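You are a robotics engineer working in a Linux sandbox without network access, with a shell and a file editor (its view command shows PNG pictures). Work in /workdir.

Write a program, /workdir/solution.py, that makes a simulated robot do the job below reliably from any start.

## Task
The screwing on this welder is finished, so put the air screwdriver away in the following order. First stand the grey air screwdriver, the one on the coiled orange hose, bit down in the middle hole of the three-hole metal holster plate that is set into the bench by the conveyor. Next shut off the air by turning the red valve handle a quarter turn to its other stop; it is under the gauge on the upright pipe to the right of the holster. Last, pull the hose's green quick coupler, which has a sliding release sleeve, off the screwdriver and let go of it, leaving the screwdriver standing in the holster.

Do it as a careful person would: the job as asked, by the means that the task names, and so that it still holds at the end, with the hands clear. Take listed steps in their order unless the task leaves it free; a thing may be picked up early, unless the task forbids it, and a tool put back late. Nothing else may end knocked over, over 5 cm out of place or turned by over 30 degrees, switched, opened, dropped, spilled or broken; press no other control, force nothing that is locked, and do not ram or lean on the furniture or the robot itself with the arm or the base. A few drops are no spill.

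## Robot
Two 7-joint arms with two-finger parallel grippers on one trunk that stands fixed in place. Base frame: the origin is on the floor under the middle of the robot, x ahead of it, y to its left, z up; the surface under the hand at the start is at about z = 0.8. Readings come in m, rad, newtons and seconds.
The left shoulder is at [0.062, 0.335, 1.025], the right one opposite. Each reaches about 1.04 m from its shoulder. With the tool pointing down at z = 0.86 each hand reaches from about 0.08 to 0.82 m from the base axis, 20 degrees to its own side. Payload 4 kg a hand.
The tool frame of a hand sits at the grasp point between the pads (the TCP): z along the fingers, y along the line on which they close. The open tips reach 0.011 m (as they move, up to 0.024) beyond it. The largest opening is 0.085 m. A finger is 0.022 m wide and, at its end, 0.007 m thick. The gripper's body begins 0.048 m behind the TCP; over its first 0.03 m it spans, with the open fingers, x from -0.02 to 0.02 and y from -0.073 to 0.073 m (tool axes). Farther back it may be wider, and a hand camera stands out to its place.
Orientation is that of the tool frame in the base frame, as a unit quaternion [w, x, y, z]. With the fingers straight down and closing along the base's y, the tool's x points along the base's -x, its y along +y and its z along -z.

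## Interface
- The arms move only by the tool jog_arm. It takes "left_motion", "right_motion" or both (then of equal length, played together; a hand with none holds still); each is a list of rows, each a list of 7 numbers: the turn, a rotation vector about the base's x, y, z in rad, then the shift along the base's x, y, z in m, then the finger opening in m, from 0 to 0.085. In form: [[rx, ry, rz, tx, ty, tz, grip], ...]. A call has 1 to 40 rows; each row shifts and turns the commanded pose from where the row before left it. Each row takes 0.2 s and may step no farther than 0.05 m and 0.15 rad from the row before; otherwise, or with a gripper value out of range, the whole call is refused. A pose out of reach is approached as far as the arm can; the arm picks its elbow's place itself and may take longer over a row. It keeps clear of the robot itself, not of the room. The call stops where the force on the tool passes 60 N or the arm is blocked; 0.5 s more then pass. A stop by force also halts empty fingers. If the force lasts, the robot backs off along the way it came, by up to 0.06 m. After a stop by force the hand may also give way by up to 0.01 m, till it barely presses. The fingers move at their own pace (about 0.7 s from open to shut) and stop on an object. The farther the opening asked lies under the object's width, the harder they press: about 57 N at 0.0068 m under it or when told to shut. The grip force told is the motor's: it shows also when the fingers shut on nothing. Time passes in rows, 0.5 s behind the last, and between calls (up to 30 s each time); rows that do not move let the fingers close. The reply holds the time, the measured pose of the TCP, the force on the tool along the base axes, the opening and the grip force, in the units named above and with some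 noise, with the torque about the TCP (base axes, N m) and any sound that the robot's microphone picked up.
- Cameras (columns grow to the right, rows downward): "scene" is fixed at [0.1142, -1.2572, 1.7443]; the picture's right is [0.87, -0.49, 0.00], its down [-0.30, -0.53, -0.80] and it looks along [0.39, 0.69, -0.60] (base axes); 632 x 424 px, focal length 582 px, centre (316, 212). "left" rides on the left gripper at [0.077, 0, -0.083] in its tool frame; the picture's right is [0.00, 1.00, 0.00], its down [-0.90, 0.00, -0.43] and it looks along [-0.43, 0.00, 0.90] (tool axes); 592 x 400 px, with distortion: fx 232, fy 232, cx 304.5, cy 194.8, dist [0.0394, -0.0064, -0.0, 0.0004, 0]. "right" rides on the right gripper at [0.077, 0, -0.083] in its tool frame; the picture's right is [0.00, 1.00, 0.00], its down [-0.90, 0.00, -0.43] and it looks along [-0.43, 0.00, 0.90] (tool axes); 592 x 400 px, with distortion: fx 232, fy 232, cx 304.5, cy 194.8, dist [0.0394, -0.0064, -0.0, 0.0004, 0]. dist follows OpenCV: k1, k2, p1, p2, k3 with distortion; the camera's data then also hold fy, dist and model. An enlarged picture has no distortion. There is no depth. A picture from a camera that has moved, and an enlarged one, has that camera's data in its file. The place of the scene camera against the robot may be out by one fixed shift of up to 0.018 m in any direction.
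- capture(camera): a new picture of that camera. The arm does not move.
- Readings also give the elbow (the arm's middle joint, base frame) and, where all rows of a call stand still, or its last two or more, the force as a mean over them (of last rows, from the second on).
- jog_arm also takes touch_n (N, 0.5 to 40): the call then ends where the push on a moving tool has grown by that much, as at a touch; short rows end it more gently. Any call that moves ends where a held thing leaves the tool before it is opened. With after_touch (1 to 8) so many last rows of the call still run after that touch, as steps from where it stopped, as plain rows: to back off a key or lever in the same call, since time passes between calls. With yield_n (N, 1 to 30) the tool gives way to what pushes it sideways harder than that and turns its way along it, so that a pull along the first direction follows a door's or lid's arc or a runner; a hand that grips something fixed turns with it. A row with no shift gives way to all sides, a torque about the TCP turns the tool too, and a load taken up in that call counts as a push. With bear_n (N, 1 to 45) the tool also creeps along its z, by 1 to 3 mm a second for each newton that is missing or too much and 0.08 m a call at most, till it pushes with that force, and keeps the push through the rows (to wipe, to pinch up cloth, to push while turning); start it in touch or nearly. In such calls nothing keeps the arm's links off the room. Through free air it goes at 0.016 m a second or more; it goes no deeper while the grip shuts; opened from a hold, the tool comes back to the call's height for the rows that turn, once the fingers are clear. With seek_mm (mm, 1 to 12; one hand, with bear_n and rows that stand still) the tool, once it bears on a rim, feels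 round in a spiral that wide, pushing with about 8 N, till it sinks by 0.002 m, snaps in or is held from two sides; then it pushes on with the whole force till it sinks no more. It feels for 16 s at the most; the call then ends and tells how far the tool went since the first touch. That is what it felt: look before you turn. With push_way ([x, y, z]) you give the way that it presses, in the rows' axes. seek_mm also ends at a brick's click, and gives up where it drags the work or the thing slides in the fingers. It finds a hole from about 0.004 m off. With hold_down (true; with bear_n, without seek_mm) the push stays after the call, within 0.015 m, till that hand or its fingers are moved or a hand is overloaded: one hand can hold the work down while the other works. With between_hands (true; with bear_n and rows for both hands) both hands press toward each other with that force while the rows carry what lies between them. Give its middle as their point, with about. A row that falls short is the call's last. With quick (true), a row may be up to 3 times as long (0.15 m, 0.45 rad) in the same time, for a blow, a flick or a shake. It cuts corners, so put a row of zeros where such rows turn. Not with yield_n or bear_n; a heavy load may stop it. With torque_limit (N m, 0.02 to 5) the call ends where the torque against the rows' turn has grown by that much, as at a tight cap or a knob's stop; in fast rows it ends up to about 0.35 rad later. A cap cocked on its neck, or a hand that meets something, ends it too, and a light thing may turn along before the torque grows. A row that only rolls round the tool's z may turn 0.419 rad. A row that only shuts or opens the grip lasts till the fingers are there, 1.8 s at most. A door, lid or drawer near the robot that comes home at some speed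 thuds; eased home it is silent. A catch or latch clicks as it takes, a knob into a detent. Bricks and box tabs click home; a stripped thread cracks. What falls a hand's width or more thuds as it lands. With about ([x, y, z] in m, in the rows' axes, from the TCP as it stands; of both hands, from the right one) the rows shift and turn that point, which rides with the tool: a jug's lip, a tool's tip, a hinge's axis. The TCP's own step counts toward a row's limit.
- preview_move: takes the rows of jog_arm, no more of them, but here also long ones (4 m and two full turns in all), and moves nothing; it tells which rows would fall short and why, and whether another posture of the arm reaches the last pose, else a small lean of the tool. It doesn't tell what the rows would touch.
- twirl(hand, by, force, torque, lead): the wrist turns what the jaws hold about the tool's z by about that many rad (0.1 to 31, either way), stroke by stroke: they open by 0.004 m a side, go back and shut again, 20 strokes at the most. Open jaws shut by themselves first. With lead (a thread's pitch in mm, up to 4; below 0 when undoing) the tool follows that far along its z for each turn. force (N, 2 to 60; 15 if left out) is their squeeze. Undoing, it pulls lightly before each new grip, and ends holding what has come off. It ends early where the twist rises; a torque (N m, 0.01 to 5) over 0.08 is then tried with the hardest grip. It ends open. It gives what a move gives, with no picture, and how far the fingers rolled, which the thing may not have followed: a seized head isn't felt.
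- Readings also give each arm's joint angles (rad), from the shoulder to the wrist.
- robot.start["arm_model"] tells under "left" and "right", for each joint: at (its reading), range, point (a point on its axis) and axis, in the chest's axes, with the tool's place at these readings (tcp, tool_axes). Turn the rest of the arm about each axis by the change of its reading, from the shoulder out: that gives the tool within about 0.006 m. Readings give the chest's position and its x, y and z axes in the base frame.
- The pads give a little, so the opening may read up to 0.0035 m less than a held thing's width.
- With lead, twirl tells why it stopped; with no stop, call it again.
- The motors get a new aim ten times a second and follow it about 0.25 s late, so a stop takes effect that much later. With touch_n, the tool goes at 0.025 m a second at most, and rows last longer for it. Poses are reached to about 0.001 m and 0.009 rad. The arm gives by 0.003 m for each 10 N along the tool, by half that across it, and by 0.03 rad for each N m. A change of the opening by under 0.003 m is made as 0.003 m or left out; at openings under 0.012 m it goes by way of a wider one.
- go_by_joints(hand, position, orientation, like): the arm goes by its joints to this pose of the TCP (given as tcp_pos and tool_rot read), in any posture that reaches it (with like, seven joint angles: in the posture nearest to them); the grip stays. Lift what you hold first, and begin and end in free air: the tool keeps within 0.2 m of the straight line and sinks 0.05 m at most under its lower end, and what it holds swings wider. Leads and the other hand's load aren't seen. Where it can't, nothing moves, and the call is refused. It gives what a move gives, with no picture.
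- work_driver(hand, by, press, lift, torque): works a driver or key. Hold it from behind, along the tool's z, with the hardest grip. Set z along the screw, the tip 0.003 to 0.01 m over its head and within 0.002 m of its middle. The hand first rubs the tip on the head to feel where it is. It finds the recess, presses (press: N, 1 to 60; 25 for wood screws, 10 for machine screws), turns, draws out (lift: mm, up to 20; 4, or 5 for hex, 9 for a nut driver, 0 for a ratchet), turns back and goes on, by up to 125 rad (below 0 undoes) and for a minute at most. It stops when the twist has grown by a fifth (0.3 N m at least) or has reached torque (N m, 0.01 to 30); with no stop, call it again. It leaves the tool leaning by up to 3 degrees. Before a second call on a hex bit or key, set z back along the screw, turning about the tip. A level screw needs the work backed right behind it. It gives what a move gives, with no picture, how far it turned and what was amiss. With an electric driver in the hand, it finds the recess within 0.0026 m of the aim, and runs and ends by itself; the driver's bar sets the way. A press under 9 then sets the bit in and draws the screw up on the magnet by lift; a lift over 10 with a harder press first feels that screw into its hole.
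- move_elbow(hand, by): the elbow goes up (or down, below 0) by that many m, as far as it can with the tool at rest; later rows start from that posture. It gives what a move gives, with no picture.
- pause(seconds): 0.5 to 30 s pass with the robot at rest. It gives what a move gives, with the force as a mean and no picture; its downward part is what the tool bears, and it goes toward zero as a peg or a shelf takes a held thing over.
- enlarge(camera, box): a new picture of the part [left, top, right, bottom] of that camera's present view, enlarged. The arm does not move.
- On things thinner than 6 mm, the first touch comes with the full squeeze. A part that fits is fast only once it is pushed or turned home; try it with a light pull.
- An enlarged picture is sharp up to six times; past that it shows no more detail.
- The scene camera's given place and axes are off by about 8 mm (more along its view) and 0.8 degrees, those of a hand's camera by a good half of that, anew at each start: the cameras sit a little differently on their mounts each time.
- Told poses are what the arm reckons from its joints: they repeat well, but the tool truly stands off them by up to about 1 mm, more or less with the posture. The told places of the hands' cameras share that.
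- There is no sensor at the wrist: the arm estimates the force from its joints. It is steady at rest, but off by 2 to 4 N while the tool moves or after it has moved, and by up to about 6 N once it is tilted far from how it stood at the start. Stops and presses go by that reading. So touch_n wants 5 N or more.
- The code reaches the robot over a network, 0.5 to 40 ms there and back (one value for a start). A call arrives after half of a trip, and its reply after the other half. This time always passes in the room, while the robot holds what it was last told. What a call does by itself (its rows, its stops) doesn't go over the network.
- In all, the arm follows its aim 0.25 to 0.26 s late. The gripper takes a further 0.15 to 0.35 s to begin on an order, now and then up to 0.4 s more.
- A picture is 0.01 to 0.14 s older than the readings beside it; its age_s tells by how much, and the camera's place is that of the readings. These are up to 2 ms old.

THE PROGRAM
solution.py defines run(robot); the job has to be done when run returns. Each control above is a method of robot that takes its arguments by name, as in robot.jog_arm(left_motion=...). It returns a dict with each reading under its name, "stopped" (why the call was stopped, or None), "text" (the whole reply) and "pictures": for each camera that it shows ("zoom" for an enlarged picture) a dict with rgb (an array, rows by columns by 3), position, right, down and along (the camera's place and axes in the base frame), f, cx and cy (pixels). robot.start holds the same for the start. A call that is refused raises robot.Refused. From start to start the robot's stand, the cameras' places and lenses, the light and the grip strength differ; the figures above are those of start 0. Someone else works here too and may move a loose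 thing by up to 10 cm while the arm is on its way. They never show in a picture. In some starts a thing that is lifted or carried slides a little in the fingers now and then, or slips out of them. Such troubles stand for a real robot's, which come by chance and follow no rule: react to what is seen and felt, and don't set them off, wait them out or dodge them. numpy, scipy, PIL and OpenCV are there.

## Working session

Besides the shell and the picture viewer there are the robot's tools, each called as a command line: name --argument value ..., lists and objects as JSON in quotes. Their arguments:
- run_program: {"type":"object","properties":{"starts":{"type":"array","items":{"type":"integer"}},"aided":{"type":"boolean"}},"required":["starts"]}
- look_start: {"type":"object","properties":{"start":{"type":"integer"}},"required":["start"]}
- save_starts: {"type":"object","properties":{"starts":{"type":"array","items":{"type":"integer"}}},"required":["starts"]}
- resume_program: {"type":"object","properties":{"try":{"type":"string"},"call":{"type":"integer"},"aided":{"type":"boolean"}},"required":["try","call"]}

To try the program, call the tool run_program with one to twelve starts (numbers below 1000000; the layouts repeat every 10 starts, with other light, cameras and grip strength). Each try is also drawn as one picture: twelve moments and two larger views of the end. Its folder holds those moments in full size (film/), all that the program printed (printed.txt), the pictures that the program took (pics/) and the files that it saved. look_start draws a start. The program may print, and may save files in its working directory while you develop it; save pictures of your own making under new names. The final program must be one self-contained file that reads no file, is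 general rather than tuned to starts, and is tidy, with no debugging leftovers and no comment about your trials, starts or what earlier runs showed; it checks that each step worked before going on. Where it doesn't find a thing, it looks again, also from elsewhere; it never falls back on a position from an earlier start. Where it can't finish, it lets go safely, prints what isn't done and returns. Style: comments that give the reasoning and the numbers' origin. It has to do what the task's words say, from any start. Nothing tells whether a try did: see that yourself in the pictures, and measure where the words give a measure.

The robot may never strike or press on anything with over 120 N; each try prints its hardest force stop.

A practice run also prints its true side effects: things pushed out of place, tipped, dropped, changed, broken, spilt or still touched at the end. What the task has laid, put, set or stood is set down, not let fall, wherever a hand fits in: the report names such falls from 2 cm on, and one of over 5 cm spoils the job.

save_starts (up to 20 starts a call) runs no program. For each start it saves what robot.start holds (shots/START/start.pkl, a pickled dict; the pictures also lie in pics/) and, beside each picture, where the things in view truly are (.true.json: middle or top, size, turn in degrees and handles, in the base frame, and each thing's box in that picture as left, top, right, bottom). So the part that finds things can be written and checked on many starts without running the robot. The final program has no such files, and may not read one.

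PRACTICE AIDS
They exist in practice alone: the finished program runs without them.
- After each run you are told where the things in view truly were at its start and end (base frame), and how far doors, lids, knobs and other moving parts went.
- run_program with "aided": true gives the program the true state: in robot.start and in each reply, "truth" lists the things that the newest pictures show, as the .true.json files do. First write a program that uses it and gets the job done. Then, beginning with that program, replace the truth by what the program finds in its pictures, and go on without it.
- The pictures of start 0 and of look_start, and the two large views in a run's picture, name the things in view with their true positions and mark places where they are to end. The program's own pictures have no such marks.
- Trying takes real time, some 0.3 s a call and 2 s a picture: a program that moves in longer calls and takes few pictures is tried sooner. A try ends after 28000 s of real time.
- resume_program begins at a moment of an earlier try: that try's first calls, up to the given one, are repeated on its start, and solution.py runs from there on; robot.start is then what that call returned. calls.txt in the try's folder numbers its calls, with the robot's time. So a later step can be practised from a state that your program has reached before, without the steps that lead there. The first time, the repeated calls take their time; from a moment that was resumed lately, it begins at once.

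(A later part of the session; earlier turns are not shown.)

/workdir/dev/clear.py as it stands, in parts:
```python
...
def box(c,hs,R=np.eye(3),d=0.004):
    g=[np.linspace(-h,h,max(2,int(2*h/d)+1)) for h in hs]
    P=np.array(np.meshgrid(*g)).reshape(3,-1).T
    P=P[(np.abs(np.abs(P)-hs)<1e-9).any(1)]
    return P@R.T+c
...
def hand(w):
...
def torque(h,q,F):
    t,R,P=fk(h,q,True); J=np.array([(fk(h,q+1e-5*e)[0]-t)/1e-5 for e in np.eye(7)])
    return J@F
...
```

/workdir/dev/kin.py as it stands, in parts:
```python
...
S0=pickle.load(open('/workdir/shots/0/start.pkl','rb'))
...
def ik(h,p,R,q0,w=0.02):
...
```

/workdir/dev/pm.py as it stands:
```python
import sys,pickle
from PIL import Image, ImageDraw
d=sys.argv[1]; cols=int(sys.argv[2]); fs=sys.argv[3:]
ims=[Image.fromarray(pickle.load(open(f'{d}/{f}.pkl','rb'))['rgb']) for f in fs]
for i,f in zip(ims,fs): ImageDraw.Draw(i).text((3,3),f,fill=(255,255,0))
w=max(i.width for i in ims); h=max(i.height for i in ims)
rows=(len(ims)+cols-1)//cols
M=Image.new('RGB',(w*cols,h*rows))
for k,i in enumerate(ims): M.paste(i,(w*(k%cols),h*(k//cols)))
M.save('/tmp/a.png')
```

View /tmp/a.png

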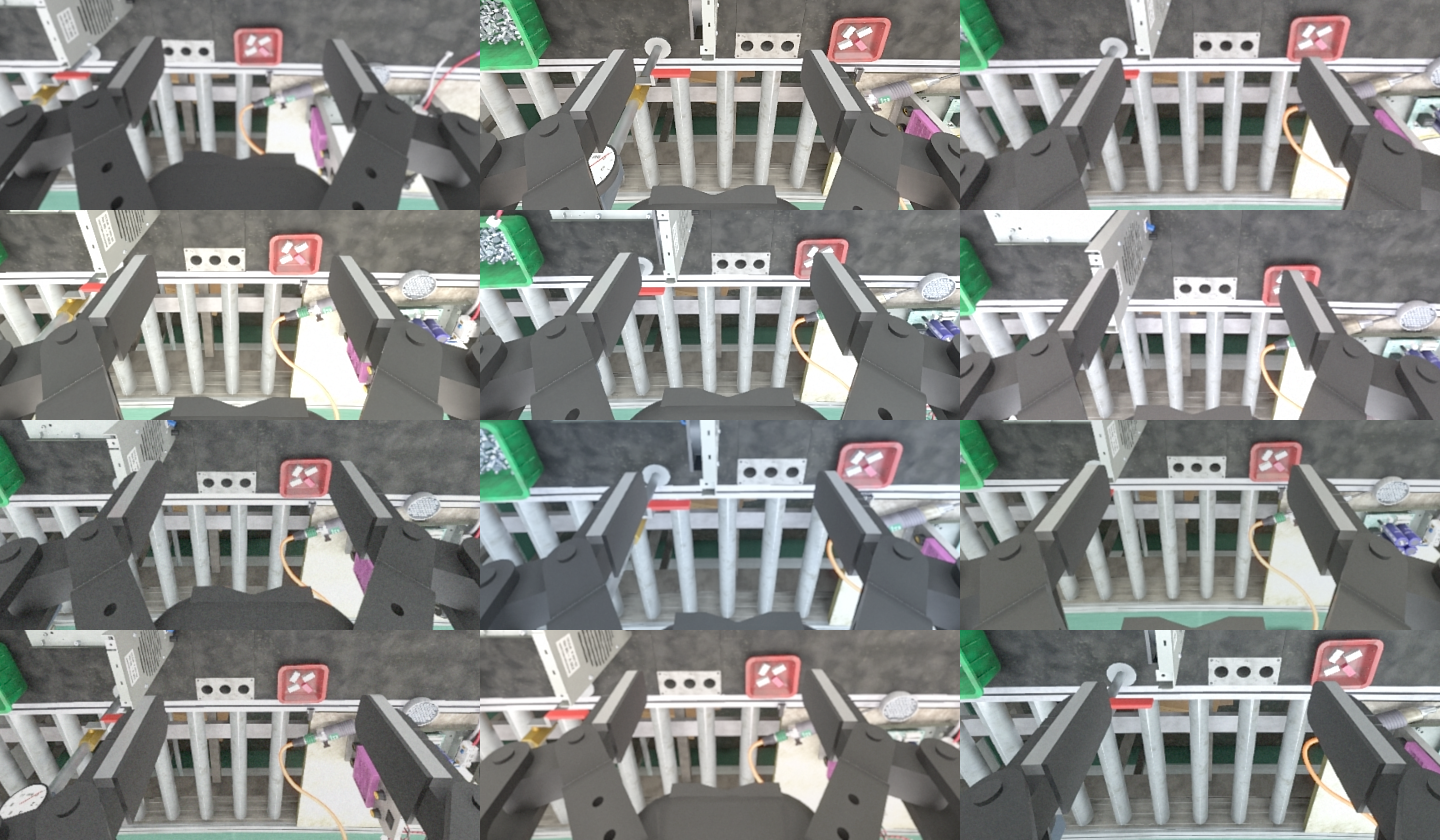

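```bash
cd /workdir; cat > dev/m.py <<'E'
import numpy as np, cv2, pickle
from scipy.spatial.transform import Rotation as Rot
np.set_printoptions(precision=4, suppress=True, linewidth=200)
UP = np.array([0, 0, 1.])
def unit(v):
    v = np.asarray(v, float); return v / np.linalg.norm(v)
def q2m(q):
    return Rot.from_quat([q[1], q[2], q[3], q[0]]).as_matrix()
def m2q(R):
    x, y, z, w = Rot.from_matrix(R).as_quat(); return [float(w), float(x), float(y), float(z)]
def rot(axis, deg):
    return Rot.from_rotvec(unit(axis) * np.radians(deg)).as_matrix()
def aim(az, dip):
    a, d = np.radians([az, dip])
    z = np.array([np.cos(a) * np.cos(d), np.sin(a) * np.cos(d), -np.sin(d)])
    y = np.array([np.sin(a), -np.cos(a), 0])
    return np.column_stack([np.cross(y, z), y, z])
def project(pic, P):
    d = np.atleast_2d(P) - pic['position']
    z = d @ pic['along']; x = d @ pic['right'] / z; y = d @ pic['down'] / z
    if pic.get('dist') is not None:
        k1, k2, p1, p2, k3 = pic['dist']; r2 = x * x + y * y
        g = 1 + k1 * r2 + k2 * r2 ** 2 + k3 * r2 ** 3
        x, y = x * g + 2 * p1 * x * y + p2 * (r2 + 2 * x * x), y * g + p1 * (r2 + 2 * y * y) + 2 * p2 * x * y
    return np.column_stack([pic['cx'] + pic['f'] * x, pic['cy'] + pic.get('fy', pic['f']) * y])
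def box_at(pic, P, hw):
    u, v = project(pic, P)[0]; hh = hw * 0.675
    H, W = pic['rgb'].shape[:2]
    u = np.clip(u, hw, W - hw); v = np.clip(v, hh, H - hh)
    return [int(u - hw), int(v - hh), int(u + hw), int(v + hh)]
class Cell:
    def __init__(s, robot):
        s.r = robot; s.last = robot.start; s.truth = {}; s.note(robot.start)
    def note(s, r):
        for t in r.get('truth') or []: s.truth[t['name']] = t
    def snap(s, cam, name=None, box=None):
        r = s.r.capture(camera=cam) if box is None else s.r.enlarge(camera=cam, box=box)
        pic = r['pictures'].get('zoom' if box is not None else cam); s.note(r)
        if name:
            extra = {k: v for k, v in r.items() if k.startswith(cam + '_')}
            pickle.dump({**pic, 'truth': r.get('truth'), 'reading': extra}, open(name + '.pkl', 'wb'))
        return pic
    def tr(s, *names):
        for n in names:
            t = s.truth.get(n, {}); print('   T', n, {k: v for k, v in t.items() if k in ('centre', 'yaw', 'tilt', 'at', 'turned', 'now')})
class Arm:
    def __init__(s, cell, name):
        s.c = cell; s.name = name; s.sync(); s.grip = min(0.085, s.read('grip_width'))
        if s.read('finger_force') > 20: s.grip = 0.
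    def read(s, k): return np.array(s.c.last[s.name + '_' + k])
    def pose(s): return s.read('tcp_pos'), q2m(s.read('tool_rot'))
    def sync(s): s.p, s.R = s.pose()
    def show(s, tag=''):
        L = s.c.last; f = lambda k, n=3: ' '.join('%.*f' % (n, v) for v in np.atleast_1d(s.read(k)))
        print(tag, s.name[0], 't%.0f' % L['time'], 'p', f('tcp_pos', 4), '| F', f('contact_force', 1), '| T', f('wrist_torque', 2), '| w', f('grip_width', 4), '| j', f('joint angles', 1), L['stopped'] or '')
        extra = [l for l in L['text'].split('\n') if not l.startswith(('time', 'left_', 'right_', 'chest')) and 'allow a turn' not in l]
        if extra: print('   ', extra)
    def path(s, poses, grip=None, step=0.04, turn=0.12, tag=None, rest=0, **kw):
        if grip is not None: s.grip = grip
        rows = []
        for p, R in poses:
            R = s.R if R is None else R; p = np.asarray(p, float)
            d = p - s.p; w = Rot.from_matrix(R @ s.R.T).as_rotvec()
            n = max(1, int(np.ceil(max(np.linalg.norm(d) / step, np.linalg.norm(w) / turn))))
            rows += [[*map(float, w / n), *map(float, d / n), float(s.grip)]] * n
            s.p, s.R = p, R
        rows += [[0.] * 6 + [float(s.grip)]] * rest
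        ok = True
        for i in range(0, len(rows), 40):
            s.c.last = s.c.r.jog_arm(**{s.name + '_motion': rows[i:i + 40]}, **kw)
            if s.c.last['stopped'] or 'out of reach' in s.c.last['text'] or 'bear_n' in kw or 'yield_n' in kw:
                s.sync(); ok = False; break
        if tag is not None or not ok: s.show(tag or '!')
        return ok
    def go(s, p, R=None, **kw): return s.path([(p, R)], **kw)
    def set_grip(s, g, tag=None): return s.go(s.p, grip=g, rest=1, tag=tag)
    def joints(s, p, R, like, tag=None):
        s.c.last = s.c.r.go_by_joints(hand=s.name, position=[float(v) for v in p], orientation=m2q(R), like=like); s.sync()
        if tag: s.show(tag)
    def pause(s, t, tag=None):
        s.c.last = s.c.r.pause(seconds=t)
        if tag: s.show(tag)
E
cat dev/m.py > solution.py; cat >> solution.py <<'E'
def run(robot):
    c = Cell(robot); r = Arm(c, 'right'); l = Arm(c, 'left')
    RL = aim(-73, 15); zl = RL[:, 2]; G = np.array([0.621, -0.495, 0.853])
    l.go(l.p + [0, 0, 0.006], rest=1); l.set_grip(0.056); l.sync()
    l.path([(G - 0.12 * zl, RL), ([0.53, -0.05, 1.0], aim(-50, 10))])
    r.go([0.70, -0.47, 1.02], tag='a')
    r.go([0.78, -0.42, 0.97], aim(-40, 70), tag='b'); r.pause(1, 'b')
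    c.snap('scene', 's1'); c.snap('left', 'l1'); c.snap('right', 'r1'); c.tr('green quick coupler')
    r.set_grip(0.085, 'open')
    for i in range(2):
        c.snap('left', 'l2'); c.tr('green quick coupler'); r.pause(1)
    c.snap('right', 'r2')
    r.go(r.p - 0.08 * r.R[:, 2], tag='back')
    c.snap('left'); c.tr('green quick coupler')
    r.go([0.6, -0.45, 1.15], aim(0, 50), tag='home')
    for i in range(3):
        c.snap('left', 'l3'); c.tr('green quick coupler'); r.pause(2)
    c.snap('scene', 's3'); c.snap('right', 'r3')
E
python3 - <<'E'
import pickle,numpy as np
for s in range(20):
    S=pickle.load(open(f'/workdir/shots/{s}/start.pkl','rb'))
    print(s,S['left_tcp_pos'],S['right_tcp_pos'],S['chest position'])
E
```

```text
0 [0.3983, 0.4187, 1.146] [0.3161, -0.3341, 1.221] [-0.0002, -0.0, 1.0247]
1 [0.4595, -0.0012, 1.1548] [0.3802, -0.5011, 1.1711] [0.0001, -0.0, 1.0249]
2 [0.4574, -0.0478, 1.182] [0.3888, -0.4919, 1.1676] [0.0, 0.0001, 1.0247]
3 [0.5438, -0.0088, 1.1202] [0.3434, -0.4204, 1.1966] [-0.0, -0.0001, 1.0249]
4 [0.3986, 0.4189, 1.1483] [0.3232, -0.4369, 1.2089] [-0.0001, -0.0, 1.0247]
5 [0.4595, -0.0195, 1.1905] [0.3049, -0.4493, 1.1458] [-0.0002, -0.0002, 1.0247]
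6 [0.3739, -0.04, 1.2271] [0.304, -0.4505, 1.1898] [0.0002, 0.0001, 1.0249]
7 [0.398, 0.419, 1.2044] [0.3824, -0.4967, 1.1437] [-0.0, -0.0001, 1.0249]
8 [0.3978, 0.4193, 1.1201] [0.3325, -0.4292, 1.219] [-0.0, -0.0, 1.0248]
9 [0.4576, -0.0447, 1.1605] [0.3146, -0.3342, 1.2214] [0.0001, -0.0, 1.025]
10 [0.3986, 0.4181, 1.1462] [0.3555, -0.4113, 1.1674] [0.0, -0.0001, 1.0248]
11 [0.4532, -0.0819, 1.1203] [0.4069, -0.4779, 1.1419] [-0.0001, 0.0001, 1.0247]
12 [0.3983, 0.4189, 1.173] [0.3761, -0.3925, 1.1526] [0.0, -0.0001, 1.0247]
13 [0.5434, -0.011, 1.1199] [0.4191, -0.5385, 1.1197] [-0.0, -0.0001, 1.0249]
14 [0.3984, 0.4191, 1.1202] [0.3331, -0.4292, 1.2016] [-0.0, 0.0, 1.0248]
15 [0.3984, 0.4194, 1.1198] [0.3089, -0.3396, 1.2162] [0.0, 0.0002, 1.0247]
16 [0.456, -0.0625, 1.1199] [0.4078, -0.4762, 1.1205] [-0.0001, 0.0001, 1.0247]
17 [0.4596, -0.0016, 1.1834] [0.314, -0.4439, 1.1662] [-0.0002, -0.0001, 1.0249]
18 [0.4599, -0.0049, 1.1969] [0.3193, -0.4399, 1.2119] [0.0001, 0.0, 1.0247]
19 [0.4603, -0.0035, 1.2049] [0.3235, -0.4369, 1.1913] [-0.0, 0.0, 1.025]
```

resume_program --try "008_start0" --call 108 --aided true

```text
start 0: the program ran to its end; ended at 153 s after 26 calls; force stops 0; side effects: none; picture: runs/010_start0/film.png
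truly, at the start (base frame, m): air screwdriver middle [0.74, -0.181, 0.819], turned 23.0 degrees; red air valve middle [0.586, -0.703, 0.94], turned to 90.0 degrees (shut 0.0, open 90.0); green quick coupler middle [0.787, -0.28, 0.818], turned 23.0 degrees; first spare panel lamp wire connector middle [0.26, -0.588, 1.009], turned -117.0 degrees; first spare panel arc force wire connector middle [0.277, -0.635, 1.054], turned -136.0 degrees; first spare panel lamp twisted wires middle [0.257, -0.622, 1.002]; hex bolt middle [0.545, 0.345, 0.808], turned -109.0 degrees; brass nut middle [0.54, 0.33, 0.807], turned -80.0 degrees; first spare panel arc force twisted wires middle [0.265, -0.65, 1.018]; brass nut middle [0.569, 0.353, 0.807], turned 172.0 degrees; hex bolt middle [0.56, 0.325, 0.808], turned -74.0 degrees; red bolt tray middle [0.569, 0.338, 0.811], turned -91.0 degrees; hex bolt middle [0.58, 0.346, 0.808], turned 155.0 degrees; hex bolt middle [0.595, 0.335, 0.808], turned 149.0 degrees; first spare panel current twisted wires middle [0.231, -0.666, 1.015]; spare black air screwdriver middle [0.634, 0.476, 0.821], turned 0.0 degrees
truly, at the end (base frame, m): air screwdriver middle [0.618, -0.495, 0.835], turned 85.0 degrees; red air valve middle [0.586, -0.75, 0.987], turned to -0.0 degrees (shut 0.0, open 90.0); green quick coupler middle [0.944, -0.323, 0.686], turned 176.0 degrees; screw dish middle [0.687, 0.014, 0.81], turned -90.0 degrees; driver direction switch middle [0.625, -0.469, 0.89], turned to 0.0 degrees (shut 0.0, open 90.0); current knob middle [0.787, -0.146, 0.96], turned to 0.0 degrees (shut -135.0, open 135.0); current twisted wires middle [0.82, -0.128, 1.015]; connector housing middle [0.578, -0.286, 0.808], turned -56.0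 degrees; gauge needle middle [0.587, -0.754, 1.092], turned to 0.0 degrees (shut 0.0, open 163.0); current wire connector middle [0.819, -0.164, 1.022], turned -105.0 degrees; connector housing middle [0.612, -0.286, 0.808], turned 44.0 degrees; lamp twisted wires middle [0.843, -0.082, 1.002]; lamp wire connector middle [0.845, -0.048, 1.009], turned -113.0 degrees; welder front panel middle [0.819, -0.124, 0.905], turned -86.0 degrees; red connector tray middle [0.595, -0.302, 0.811], turned -88.0 degrees; arc force twisted wires middle [0.854, -0.109, 1.018]
truly, parts that move: red air valve turns from 0 (shut) to 90 (open) degrees: 90 at the start, -0 to 90 on the way, -0 at the end; coupler sleeve slides from 0 (shut) to 4 (open) mm: -0 at the start, -0 to -0 on the way, -0 at the end; driver direction switch turns from 0 (shut) to 90 (open) degrees: 0 at the start, 0 to 0 on the way, 0 at the end; bare chassis breaker toggle turns from -25 (shut) to 25 (open) degrees: -25 at the start, -25 to -25 on the way, -25 at the end; bare chassis fan rotor turns from 0 (shut) to 360 (open) degrees: -0 at the start, -0 to -0 on the way, -0 at the end; right pallet stop turns from 0 (shut) to 175 (open) degrees: -0 at the start, -0 to -0 on the way, -0 at the end; gauge needle turns from 0 (shut) to 163 (open) degrees: 0 at the start, 0 to 0 on the way, 0 at the end; conveyor roller 18 turns from 0 (shut) to 360 (open) degrees: 0 at the start, -2 to 0 on the way, -2 at the end
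a r t133 p 0.7003 -0.4702 1.0198 | F 1.7 -0.6 -2.6 | T -0.03 -0.15 -0.11 | w 0.0244 | j -0.1 0.5 0.5 1.5 2.1 -0.8 -1.8 
b r t136 p 0.7702 -0.4254 0.9756 | F 2.2 0.6 -2.4 | T -0.06 0.02 0.05 | w 0.0244 | j 0.4 1.3 1.9 1.0 1.6 -1.6 -3.1 
    ['right hand out of reach, approached as far as the arm can: row 9 (row 9: joint 7 at its end (1 is at the shoulder); short by 0.011 m and 0.105 rad)']
b r t138 p 0.7702 -0.4257 0.9761 | F 2.1 0.7 -2.4 | T -0.08 0.01 0.05 | w 0.0244 | j 0.4 1.3 1.9 1.0 1.6 -1.6 -3.1 
   T green quick coupler {'centre': [0.774, -0.428, 0.981], 'yaw': 39.0, 'tilt': 12}
open r t139 p 0.7700 -0.4257 0.9761 | F 1.8 1.5 0.0 | T -0.14 0.10 0.05 | w 0.0852 | j 0.4 1.3 1.9 1.0 1.6 -1.6 -3.1 
    ['heard: thud']
   T green quick coupler {'centre': [1.064, -0.355, 0.7], 'yaw': 171.0, 'tilt': 67}
   T green quick coupler {'centre': [0.935, -0.32, 0.686], 'yaw': 178.0, 'tilt': 73}
back r t143 p 0.7518 -0.4135 1.0246 | F 0.1 -1.0 -1.0 | T 0.19 -0.12 -0.18 | w 0.0852 | j 0.4 1.2 1.9 1.0 1.7 -1.6 -3.1 
    ['right hand out of reach, approached as far as the arm can: row 3 (row 3: joint 7 at its end (1 is at the shoulder); short by 0.027 m and 0.0 rad)']
   T green quick coupler {'centre': [0.944, -0.323, 0.686], 'yaw': 176.0, 'tilt': 73}
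home r t145 p 0.5997 -0.4497 1.1494 | F 0.2 0.9 -0.1 | T -0.03 -0.16 -0.17 | w 0.0848 | j 0.7 0.8 2.0 1.7 1.8 -1.5 -2.0 
   T green quick coupler {'centre': [0.944, -0.323, 0.686], 'yaw': 176.0, 'tilt': 73}
   T green quick coupler {'centre': [0.944, -0.323, 0.686], 'yaw': 176.0, 'tilt': 73}
   T green quick coupler {'centre': [0.944, -0.323, 0.686], 'yaw': 176.0, 'tilt': 73}
```

```bash
cd /workdir; python3 dev/pm.py runs/010_start0 3 s1 l1 r1 s3 l3 r3
```

```text
(no output)
```

View /tmp/a.png

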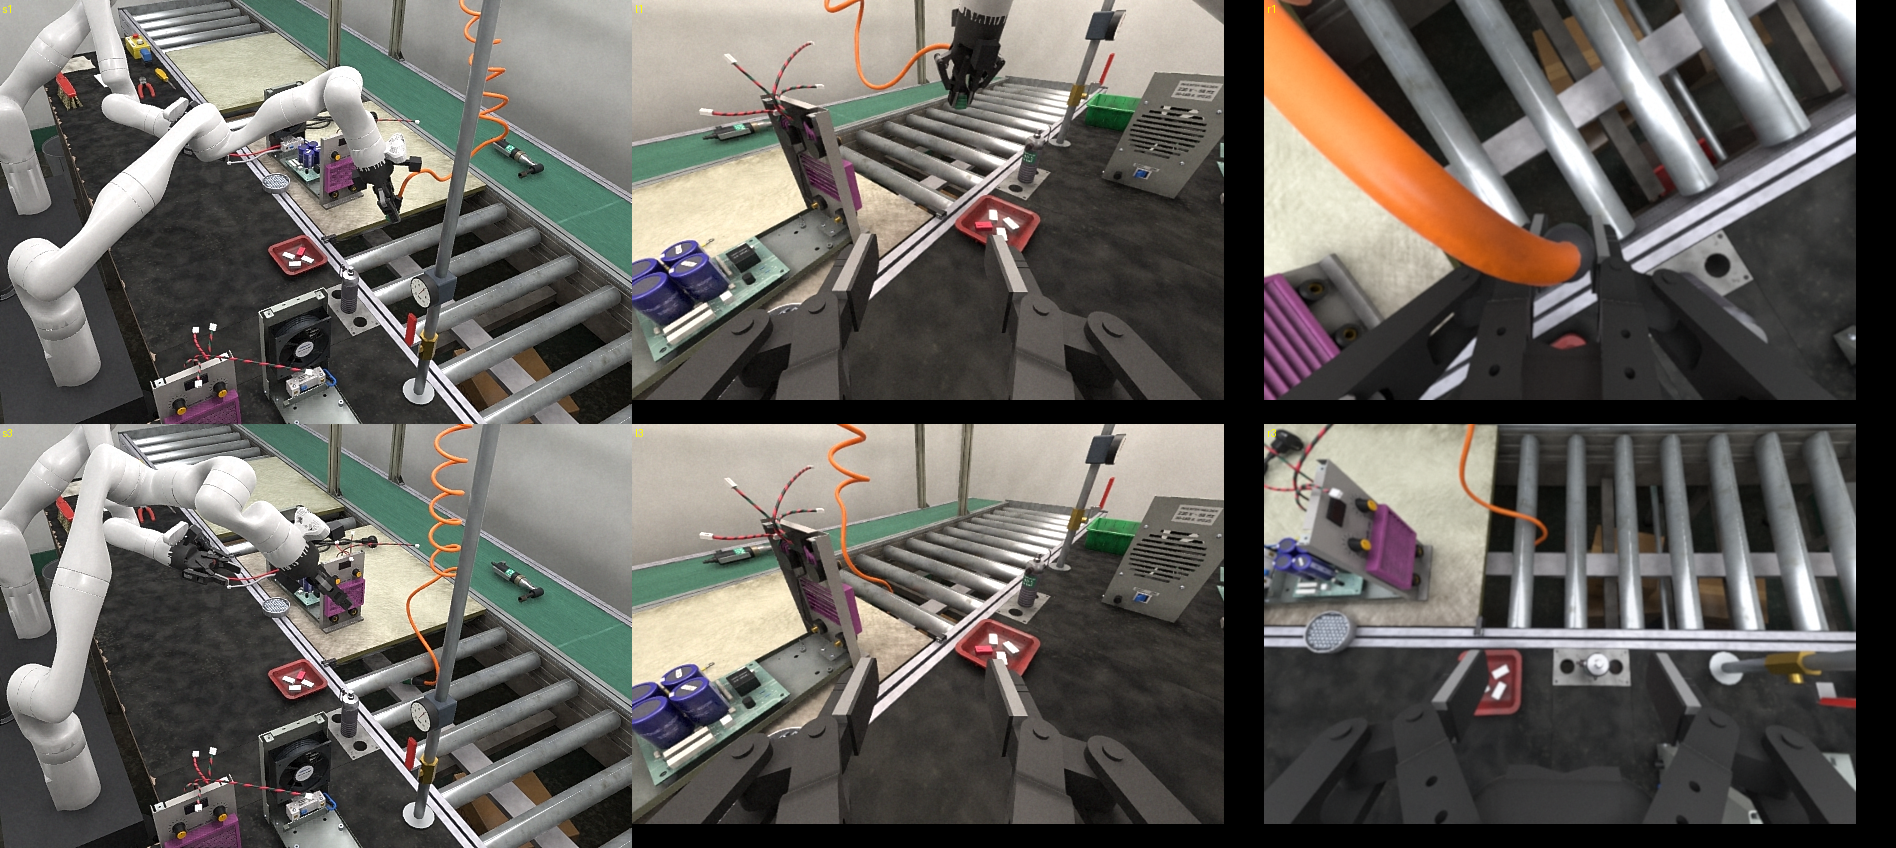

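```bash
cd /workdir; cat > dev/t3.py <<'E'
from clear import *
A=np.array([0.62,-0.495,0])
print(np.array(S0['arm_model']['right']['range']).T)
ch=box([0.428,-0.615,0.91],[0.063,0.021,0.111],d=0.006); T=cKDTree(ch)
for la,ld,lz in [(-73,15,0.853),(-73,20,0.85),(-73,30,0.845),(-65,25,0.845)]:
    RL=aim(la,ld); L=hand(0.036)@RL.T+A+[0,0,lz]-0.011*RL[:,2]; TL=cKDTree(L)
    q=ik('left',A+[0,0,lz]-0.011*RL[:,2],RL,np.array([0.5,0.9,-0.5,1.5,0,0.3,0.5]))
    print('left',la,ld,lz,'low %.3f'%L[:,2].min(),q[0].round(2),'err %.4f'%q[1],torque('left',q[0],np.array([0,0,1.])).round(2))
    for ra in (15,25,35):
        out=[]
        for rd in (50,55,60,65):
            R=aim(ra,rd); P=hand(0.025)@R.T+A+[0,0,0.925]-0.012*R[:,2]
            out.append('%2d: %.3f/%.3f ch %.3f'%(rd,TL.query(P)[0].min(),TL.query(P+[0,0,0.025])[0].min(),T.query(P)[0].min()))
        print('    right',ra,' | '.join(out))
for ra,rd in [(20,55),(20,60)]:
    R=aim(ra,rd)
    for q0 in ([-0.4,0.2,0.17,1.95,-1.34,0.57,1.84],[0,0.2,0,1.9,0,0.3,0],[0.3,0.4,0.5,1.9,-1,0.8,1],[-0.6,0.4,-0.6,1.9,0.5,0.5,0]):
        q=ik('right',A+[0,0,0.925]-0.013*R[:,2],R,np.array(q0))
        print(ra,rd,q[0].round(2),q[3].round(2),'tau/N',torque('right',q[0],np.array([0,0,1.])).round(2))
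E
cd dev; python3 t3.py; python3 -c "
import json
for t in json.load(open('/workdir/shots/0/pics/000_scene.true.json')): print(t) if any(k in str(t) for k in ['holster','valve','air screwdriver','sleeve','coupler']) else 0
" 2>&1 | cut -c1-400; ls ../shots/0/pics
```

```text
[[-3.0543 -2.1991 -3.0543  0.0349 -3.0543 -2.042  -3.0543]
 [ 3.0543  2.1991  3.0543  2.5307  3.0543  2.042   3.0543]]
left -73 15 0.853 low 0.816 [ 0.84  1.48 -0.01  0.5   1.3  -0.43 -1.14] err 0.0002 [ 0.   -0.98 -0.14 -0.56 -0.11 -0.12  0.  ]
    right 15 50: 0.013/0.019 ch 0.039 | 55: 0.013/0.019 ch 0.049 | 60: 0.013/0.019 ch 0.052 | 65: 0.013/0.020 ch 0.057
    right 25 50: 0.020/0.024 ch 0.027 | 55: 0.018/0.024 ch 0.036 | 60: 0.017/0.024 ch 0.042 | 65: 0.017/0.023 ch 0.050
    right 35 50: 0.025/0.028 ch 0.020 | 55: 0.024/0.028 ch 0.035 | 60: 0.022/0.027 ch 0.043 | 65: 0.020/0.026 ch 0.051
left -73 20 0.85 low 0.822 [ 0.9   1.47  0.27  0.45  1.4  -0.47 -1.51] err 0.0003 [ 0.   -0.98 -0.08 -0.54 -0.13 -0.02  0.  ]
    right 15 50: 0.005/0.010 ch 0.039 | 55: 0.004/0.010 ch 0.049 | 60: 0.004/0.010 ch 0.052 | 65: 0.004/0.010 ch 0.057
    right 25 50: 0.011/0.015 ch 0.027 | 55: 0.009/0.015 ch 0.036 | 60: 0.007/0.015 ch 0.042 | 65: 0.007/0.014 ch 0.050
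    right 35 50: 0.018/0.020 ch 0.020 | 55: 0.016/0.019 ch 0.035 | 60: 0.013/0.018 ch 0.043 | 65: 0.011/0.018 ch 0.051
left -73 30 0.845 low 0.830 [ 0.86  1.6  -0.56  0.03 -0.07  0.6   0.75] err 0.0011 [ 0.   -0.98 -0.12 -0.47 -0.1  -0.2   0.  ]
    right 15 50: 0.001/0.001 ch 0.039 | 55: 0.000/0.001 ch 0.049 | 60: 0.000/0.000 ch 0.052 | 65: 0.001/0.000 ch 0.057
    right 25 50: 0.003/0.002 ch 0.027 | 55: 0.001/0.001 ch 0.036 | 60: 0.000/0.001 ch 0.042 | 65: 0.001/0.001 ch 0.050
    right 35 50: 0.009/0.006 ch 0.020 | 55: 0.007/0.004 ch 0.035 | 60: 0.004/0.002 ch 0.043 | 65: 0.002/0.001 ch 0.051
left -65 25 0.845 low 0.826 [ 0.81  1.46 -0.52  0.48  0.02  0.15  0.56] err 0.0001 [ 0.   -0.97 -0.17 -0.49 -0.02 -0.24  0.  ]
    right 15 50: 0.001/0.002 ch 0.039 | 55: 0.000/0.002 ch 0.049 | 60: 0.001/0.002 ch 0.052 | 65: 0.001/0.003 ch 0.057
    right 25 50: 0.001/0.004 ch 0.027 | 55: 0.001/0.004 ch 0.036 | 60: 0.001/0.005 ch 0.042 | 65: 0.001/0.005 ch 0.050
    right 35 50: 0.007/0.009 ch 0.020 | 55: 0.004/0.009 ch 0.035 | 60: 0.001/0.008 ch 0.043 | 65: 0.002/0.008 ch 0.051
20 55 [-0.34  0.52  0.29  1.76 -1.01  0.74  1.64] [ 0.26 -0.41  1.39] tau/N [ 0.   -0.58 -0.02 -0.34 -0.12  0.01 -0.  ]
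20 55 [-0.99  0.63 -0.7   1.73 -0.11  0.47  0.91] [ 0.19 -0.54  1.37] tau/N [ 0.   -0.44 -0.23 -0.35 -0.06 -0.11 -0.  ]
20 55 [-0.19  0.55  0.51  1.77 -1.13  0.84  1.72] [ 0.28 -0.38  1.38] tau/N [ 0.   -0.57  0.03 -0.33 -0.13  0.03 -0.  ]
20 55 [-1.15  0.76 -1.01  1.73  0.42  0.5   0.46] [ 0.17 -0.59  1.33] tau/N [ 0.   -0.38 -0.31 -0.32 -0.04 -0.16 -0.  ]
20 60 [-0.25  0.54  0.38  1.69 -0.88  0.8   1.48] [ 0.27 -0.39  1.39] tau/N [ 0.   -0.58  0.01 -0.34 -0.11 -0.01 -0.  ]
20 60 [-0.82  0.58 -0.5   1.66 -0.18  0.58  0.92] [ 0.21 -0.5   1.38] tau/N [-0.   -0.5  -0.17 -0.36 -0.07 -0.09 -0.  ]
20 60 [-0.14  0.56  0.54  1.69 -0.98  0.86  1.55] [ 0.28 -0.37  1.38] tau/N [ 0.   -0.57  0.04 -0.33 -0.12 -0.   -0.  ]
20 60 [-1.05  0.72 -0.93  1.65  0.38  0.61  0.47] [ 0.19 -0.57  1.34] tau/N [ 0.   -0.42 -0.27 -0.33 -0.04 -0.14 -0.  ]
000_left.json
000_left.png
000_left.true.json
000_right.json
000_right.png
000_right.true.json
000_scene.json
000_scene.png
000_scene.true.json
```

```bash
cd /workdir; grep -E "left" runs/008_start0/printed.txt | sed -E "s/ q \[[^]]*\]//" | cut -c1-260 | head -8; python3 -c "
import json
d=json.load(open('/workdir/shots/0/pics/000_scene.true.json'))
print(type(d), d.keys() if isinstance(d,dict) else '')
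for t in (d['things'] if isinstance(d,dict) and 'things' in d else d):
    if any(k in str(t) for k in ['holster','valve','air screwdriver','sleeve','coupler']): print(t)
" 2>&1 | cut -c1-500; sed -n '/^def run/,$p' runs/004_start0/solution.py;  sed -n '/^def run/,$p' runs/005_start0/solution.py
```

```text
 left t 103.9 p [0.5298, -0.2, 1.0501] F [-1.7, -1.5, 0.5] T [0.58, -0.17, 0.17] w 0.0852 0.2 j [0.01, 0.819, -0.993, 1.758, 0.394, -0.208, 0.367] el [0.364, 0.3351, 1.316] stop None
move left t 105.9 p [0.5928, -0.4022, 0.8786] F [-1.3, -0.7, -0.1] T [0.47, -0.26, 0.08] w 0.0564 0.0 j [0.415, 1.461, -1.025, 1.049, 0.691, -0.161, 0.461] el [0.4449, 0.1689, 1.0759] stop None
move left t 110.0 p [0.6181, -0.4843, 0.8549] F [-2.1, 0.2, -0.1] T [0.34, -0.14, 0.28] w 0.0564 0.1 j [0.66, 1.726, -1.614, 0.464, 0.892, 0.202, 0.815] el [0.3961, 0.084, 0.9661] stop None
grip left t 112.2 p [0.618, -0.4845, 0.855] F [-1.0, 0.4, 0.0] T [0.52, -0.56, 0.32] w 0.0364 56.7 j [0.661, 1.723, -1.606, 0.464, 0.895, 0.204, 0.815] el [0.3961, 0.084, 0.9669] stop None
 left t 113.3 p [0.6182, -0.4855, 0.855] F [-4.0, 3.3, 6.4] T [0.77, -0.55, 0.38] w 0.0364 57.1 j [0.665, 1.733, -1.637, 0.457, 0.892, 0.202, 0.85] el [0.3949, 0.083, 0.963] stop None
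 left t 114.5 p [0.6182, -0.4858, 0.855] F [-3.7, 1.5, 4.7] T [0.71, -0.58, 0.6] w 0.036 57.1 j [0.665, 1.735, -1.639, 0.456, 0.892, 0.202, 0.855] el [0.3949, 0.083, 0.963] stop None
 left t 115.6 p [0.6182, -0.4859, 0.855] F [-3.1, 1.4, 4.9] T [0.63, -0.58, 0.33] w 0.036 57.2 j [0.665, 1.733, -1.639, 0.457, 0.892, 0.202, 0.853] el [0.3949, 0.083, 0.963] stop None
 left t 116.7 p [0.6179, -0.486, 0.855] F [-2.6, 0.4, 4.9] T [0.66, -0.8, 0.35] w 0.036 57.2 j [0.663, 1.735, -1.634, 0.464, 0.894, 0.194, 0.85] el [0.3949, 0.083, 0.9622] stop None
<class 'dict'> dict_keys(['time_s', 'things'])
{'name': 'air screwdriver', 'centre': [0.74, -0.181, 0.819], 'size': [0.036, 0.045, 0.202], 'yaw': 23.0, 'tilt': 90, 'foot_top_z': [0.795, 0.842], 'box': [296, 196, 354, 227]}
{'name': 'red air valve', 'centre': [0.586, -0.703, 0.94], 'handles': [[0.581, -0.68, 0.94]], 'moves': 'turns', 'axis': [-1.0, 0.0, 0.0], 'pivot': [0.599, -0.75, 0.94], 'now': 90.0, 'shut_open': [0.0, 90.0], 'box': [376, 315, 419, 357]}
{'name': 'green quick coupler', 'centre': [0.787, -0.28, 0.818], 'size': [0.024, 0.023, 0.065], 'yaw': 23.0, 'tilt': 90, 'foot_top_z': [0.803, 0.832], 'box': [356, 223, 373, 236]}
{'name': 'spare black air screwdriver', 'centre': [0.634, 0.476, 0.821], 'size': [0.036, 0.036, 0.243], 'yaw': 0.0, 'tilt': 90, 'foot_top_z': [0.798, 0.843], 'box': [188, 101, 216, 133]}
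def run(robot):
    b = Bot(robot)
    h = 'right'
    T = {t['name']: t for t in robot.start['truth']}
    c = np.array(T['air screwdriver']['centre']); dy = c[1] + 0.181
    hole = np.array([0.62, -0.495 + dy, 0.80])
    b.move('left', [0.42, 0.3, 1.2])
    b.last = robot.go_by_joints(hand=h, position=[0.45, -0.33, 1.22], orientation=m2q(aim(0, 70)), like=[0, 0, 0, 1.4, 0, 1.4, 0]); b.show(h)
    b.last = robot.go_by_joints(hand='left', position=[0.42, 0.1, 1.1], orientation=m2q(aim(-60, 20)), like=[0.5, 0.3, 0, 2.0, 0, -0.3, 0]); b.show('left')
    a = np.array([-np.sin(np.radians(23)), np.cos(np.radians(23)), 0]); n = np.cross(a, UP)
    R = rot(a, -8) @ aim(-67, 110)
    g = c - 0.015 * a + 0.004 * n; g[2] = 0.8185
    z = R[:, 2]
    tcp = g - 0.011 * z
    b.move(h, tcp - 0.10 * z - 0.03 * a - 0.03 * n, R, grip=0.054)
    b.move(h, tcp - 0.06 * z, R)
    b.move(h, tcp, R, step=0.01, touch_n=10)
    b.set_grip(h, 0)
    b.move(h, tcp + [0, 0, 0.04] - 0.01 * n, R, step=0.01)
    b.move(h, tcp + [0, 0, 0.10] - 0.05 * n - 0.06 * a, R, step=0.02)
    b.move(h, [0.66, -0.35 + dy, 1.05], R)
    R2 = aim(-80, 20)
    b.move(h, hole + [0, 0, 0.22] - 0.011 * R2[:, 2], R2, turn=0.08)
    tr(robot.capture(camera='scene'), 'air screwdriver', 'driver bit', 'coupler sleeve')
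    b.move(h, hole + [0, 0, 0.13] - 0.011 * R2[:, 2], R2, step=0.02)
    b.snap(h, 'r1')
    b.move(h, hole + [0, 0, 0.10] - 0.011 * R2[:, 2], R2, step=0.02, touch_n=8)
    b.snap(h, 'r2')
    b.move(h, hole + [0, 0, 0.04] - 0.011 * R2[:, 2], R2, step=0.01, touch_n=12)
    b.last = robot.pause(seconds=1); b.show(h)
    tr(robot.capture(camera='scene'), 'air screwdriver', 'driver bit', 'coupler sleeve')
    b.snap(h, 'r3')
    b.set_grip(h, 0.06)
    b.snap(h, 'r4')
    p, _ = b.pose(h)
    b.move(h, p - 0.10 * unit(R2[:, 2] * [1, 1, 0]) + [0, 0, 0.03], R2)
    b.snap(h, 'r5')
    tr(robot.capture(camera='scene'), 'air screwdriver', 'driver bit', 'coupler sleeve')
    b.move(h, hole + [-0.13, 0.1, 0.25], aim(-50, 0))
    b.snap(h, 'r6')
    p = b.snap('left', 'l1'); b.snap('left', 'l1z', box_at(p, hole + [0, 0, 0.12], 100))
    p = b.snap('scene', 's1'); b.snap('scene', 's1z', box_at(p, hole + [0, 0, 0.15], 130))
def run(robot):
    b = Bot(robot)
    h = 'right'
    piv = np.array([0.581, -0.75, 0.94])
    b.move(h, [0.48, -0.4, 1.15], aim(-70, 40))
    b.last = robot.go_by_joints(hand=h, position=[0.50, -0.60, 1.15], orientation=m2q(aim(-45, 35)), like=[-0.4, 0.3, 0, 1.7, 0.5, 0.8, -0.5]); b.show(h)
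    p = b.snap(h, 'r1'); b.snap(h, 'r1z', box_at(p, piv + [0, 0.03, 0.05], 110))
    r = 0.082
    def at(th): return piv + r * np.array([0, np.cos(np.radians(th)), np.sin(np.radians(th))])
    R = aim(-90, 50)
    b.move(h, at(0) - 0.12 * R[:, 2], R, grip=0.03)
    p = b.snap(h, 'r2'); b.snap(h, 'r2z', box_at(p, piv + [0, 0.03, 0.0], 110))
    b.move(h, at(0) - 0.014 * R[:, 2], R, step=0.02, touch_n=10)
    b.snap(h, 'r3')
    b.set_grip(h, 0.0)
    for th in range(10, 100, 10):
        R = aim(-90, 50 - th / 3)
        b.move(h, at(th) - 0.014 * R[:, 2], R, step=0.008)
        tr(robot.capture(camera='scene'), 'red air valve', 'gauge needle')
        if th in (50, 90):
            p = b.snap('scene', f's{th}'); b.snap('scene', f's{th}z', box_at(p, piv + [0, 0.03, 0.08], 100))
    b.snap(h, 'r4')
    b.set_grip(h, 0.03)
    b.move(h, at(90) - 0.1 * R[:, 2], R)
    b.snap(h, 'r5')
    b.last = robot.pause(seconds=3); b.show(h)
    tr(robot.capture(camera='scene'), 'red air valve', 'gauge needle', 'air screwdriver', 'driver direction switch')
    p = b.snap('scene', f's'); b.snap('scene', f'sz', box_at(p, piv + [0, 0.03, 0.08], 100))
```

```bash
cd /workdir; cat > dev/a1.py <<'E'
CAM = np.array([0.077, 0, -0.083])
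def view(r, target, az, dip, dist, side=0., **kw):
    R = aim(az, dip)
    return r.go(target - R @ (dist * unit([-0.12, side, 1]) + CAM), R, **kw)
def shots(c, name, **things):
    p = c.snap('right', name)
    for k, (P, size) in things.items():
        d = (P - p['position']) @ p['along']; u, v = project(p, P)[0]
        if d > 0.05 and 20 < u < 570 and 10 < v < 390:
            c.snap('right', name + k, box_at(p, P, np.clip(232 * size / d, 50, 280)))
def run(robot):
    c = Cell(robot); r = Arm(c, 'right'); l = Arm(c, 'left')
    piv = np.array(c.truth['red air valve']['pivot']); piv[0] = 0.581; dy = piv[1] + 0.75
    hole = np.array([0.62, -0.495 + dy, 0.80])
    l.go([0.42, 0.3, 1.2]); r.go([0.38, -0.38, 1.24])
    r.joints([0.42, -0.35, 1.22], aim(0, 55), [0, 0, 0, 1.6, 0, 1.0, 0], tag='ready')
    l.joints([0.50, 0.2, 1.12], aim(-50, 25), [0.15, 0.3, 0.1, 1.9, 1.4, -0.6, -1.1], tag='park')
    def driver():
        t = c.truth['air screwdriver']; y = np.radians(t['yaw'])
        a = np.array([-np.sin(y), np.cos(y), 0]); n = np.cross(a, UP)
        g = np.array(t['centre']) + 0.004 * n; g[2] = 0.8185
        return g, a, n
    g, a, n = driver(); lev = piv + [0, 0.05, 0]
    shots(c, 'v0', h=(hole, .1), v=(lev, .12), d=(g, .2))
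    view(r, hole, 0, 85, 0.28, tag='v1'); shots(c, 'v1', h=(hole, .1), v=(lev, .12))
    view(r, hole, -75, 35, 0.30, 0.3, tag='v2'); shots(c, 'v2', h=(hole, .1), v=(lev, .12))
    view(r, hole, -35, 55, 0.27, -0.6, tag='v3'); shots(c, 'v3', h=(hole, .1), v=(lev, .12))
    view(r, hole, 0, 35, 0.33, 0.3, tag='v4'); shots(c, 'v4', h=(hole, .1), v=(lev, .12))
    g, a, n = driver()
    view(r, g - 0.03 * a, 10, 60, 0.30, tag='v5'); shots(c, 'v5', d=(g - 0.02 * a, .2))
    for k in range(3):
        g, a, n = driver(); az = np.degrees(np.arctan2(-a[1], -a[0]))
        R = rot(a, -8) @ aim(az, 110); z = R[:, 2]; tcp = g - 0.015 * a - 0.011 * z
        r.go(tcp - 0.10 * z - 0.03 * a - 0.03 * n, R, grip=0.054, tag='v6'); shots(c, 'v6_%d' % k, d=(g - 0.03 * a, .16))
        if np.linalg.norm(driver()[0] - g) < 0.004: break
        print('MOVED', g, driver()[0])
    r.go(tcp - 0.06 * z); shots(c, 'v7')
    r.go(tcp, step=0.01, touch_n=10, tag='down'); c.tr('air screwdriver')
    r.set_grip(0, 'shut'); shots(c, 'g0')
    r.go(tcp + [0, 0, 0.04] - 0.01 * n, step=0.01)
    r.path([(tcp + [0, 0, 0.10] - 0.05 * n - 0.06 * a, R), ([0.66, -0.35 + dy, 1.05], R)], step=0.025, tag='up'); shots(c, 'g1')
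    R2 = aim(-70, 20); over = lambda h: hole + h * UP - 0.011 * R2[:, 2]
    r.go(over(0.22), R2, turn=0.08, tag='over'); shots(c, 'g2', z=(hole + 0.15 * UP, .09)); c.tr('air screwdriver')
    if r.read('grip_width') < 0.02:
        c.snap('scene', 'lost'); c.tr('air screwdriver'); print('LOST'); return
    r.go(over(0.13), step=0.02, touch_n=8, tag='in'); shots(c, 'g3')
    r.go(over(0.04), step=0.01, touch_n=10, tag='in2'); c.snap('scene'); c.tr('air screwdriver')
    if r.p[2] > over(0.075)[2]:
        r.go(r.p, rest=2, bear_n=12, seek_mm=8, push_way=[0, 0, -1], tag='seek')
        r.go(r.p - [0, 0, 0.04], step=0.01, touch_n=10, tag='in3')
    r.pause(0.5, 'seated'); shots(c, 'g4'); c.tr('air screwdriver')
    r.set_grip(0.06); r.sync()
    r.go(r.p - 0.10 * unit(R2[:, 2] * [1, 1, 0]) + [0, 0, 0.03]); shots(c, 'h0', z=(hole + 0.09 * UP, .14)); c.tr('air screwdriver')
    # valve
    r.go(hole + [-0.14, 0.1, 0.35], aim(-70, 40))
    r.joints(piv + [-0.08, 0.15, 0.21], aim(-45, 35), [-0.4, 0.3, 0, 1.7, 0.5, 0.8, -0.5], tag='vpre'); shots(c, 'w0', v=(lev, .12))
    def at(th):
        R = aim(-90, 50 - th / 3)
        return piv + 0.082 * np.array([0, np.cos(np.radians(th)), np.sin(np.radians(th))]) - 0.014 * R[:, 2], R
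    p, R = at(0)
    r.go(p - 0.11 * R[:, 2], R, grip=0.035); r.go(p, step=0.02, touch_n=10); r.set_grip(0, 'vgrip')
    r.path([at(t) for t in range(5, 50, 5)], tag='v45'); c.snap('scene'); c.tr('red air valve')
    r.path([at(t) for t in range(50, 100, 5)], tag='v95'); c.snap('scene'); c.tr('red air valve')
    r.go(r.pose()[0] + [0, 0.003, 0], tag='unl'); r.set_grip(0.035); r.sync()
    r.go(r.p - 0.1 * r.R[:, 2]); shots(c, 'w1', v=(piv + 0.05 * UP, .12)); c.tr('red air valve')
    # coupler
    r.path([(hole + [-0.06, -0.1, 0.34], aim(-80, 30)), (hole + [-0.08, 0, 0.35], aim(-40, 45))])
    R = aim(25, 55); S = hole + [0, 0, 0.126]
    r.joints(S - 0.2 * R[:, 2] + [0, 0.03, 0.03], R, [-0.4, 0.4, 0.2, 1.9, -1.0, 0.6, 1.7], tag='cpre'); shots(c, 'c0', z=(hole + 0.09 * UP, .14))
    r.go(S - 0.09 * R[:, 2], grip=0.062); shots(c, 'c1', z=(S, .08)); c.tr('air screwdriver', 'coupler sleeve')
    r.go(S - 0.013 * R[:, 2], step=0.02, touch_n=10); r.set_grip(0, 'cgrip'); shots(c, 'c2')
    RL = aim(-73, 15); zl = RL[:, 2]; G = hole + [0, 0, 0.053]
    l.joints(G + [-0.09, 0.3, 0.2], aim(-70, 20), [0.5, 0.9, 0, 1.5, 1.3, -0.45, -1.1], tag='lpre')
    l.go(G - 0.10 * zl, RL, grip=0.056); c.snap('left', 'l0')
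    l.go(G - 0.011 * zl, step=0.02, touch_n=10); l.set_grip(0, 'lgrip')
    l.go(l.p - [0, 0, 0.015], step=0.005, tag='preload'); c.tr('air screwdriver')
    for k in range(8):
        r.go(r.p + [0, 0, 0.008], step=0.004, tag='pull')
        if 'pop' in c.last['text']: break
    l.show(); c.snap('left', 'l1')
    r.go(S + [0.02, 0, 0.06] - 0.013 * R[:, 2], tag='free')
    l.go(l.p + [0, 0, 0.015]); l.set_grip(0.056); l.sync()
    l.path([(G - 0.12 * zl, RL), (G + [-0.12, 0.5, 0.25], aim(-50, 20))]); c.snap('left', 'l2'); c.tr('air screwdriver')
    B = g - 0.07 * a
    R3 = rot(a, -8) @ aim(az, 100)
    r.path([(B + [-0.03, -0.12, 0.18], aim(-20, 70)), (B + [0, -0.02, 0.10], R3)], tag='lay0')
    r.go(B - 0.013 * R3[:, 2] - [0, 0, 0.01], step=0.02, touch_n=8, tag='lay'); c.snap('left', 'l3'); shots(c, 'r3'); c.tr('green quick coupler')
    r.set_grip(0.07, 'open'); r.pause(1); shots(c, 'r4'); c.tr('green quick coupler')
    r.path([(r.p - 0.10 * r.R[:, 2] - 0.04 * n, None), ([0.5, -0.35, 1.2], aim(0, 55))], tag='end'); shots(c, 'r5'); c.tr('green quick coupler')
E
cat dev/m.py dev/a1.py > solution.py
```

```text
(no output)
```

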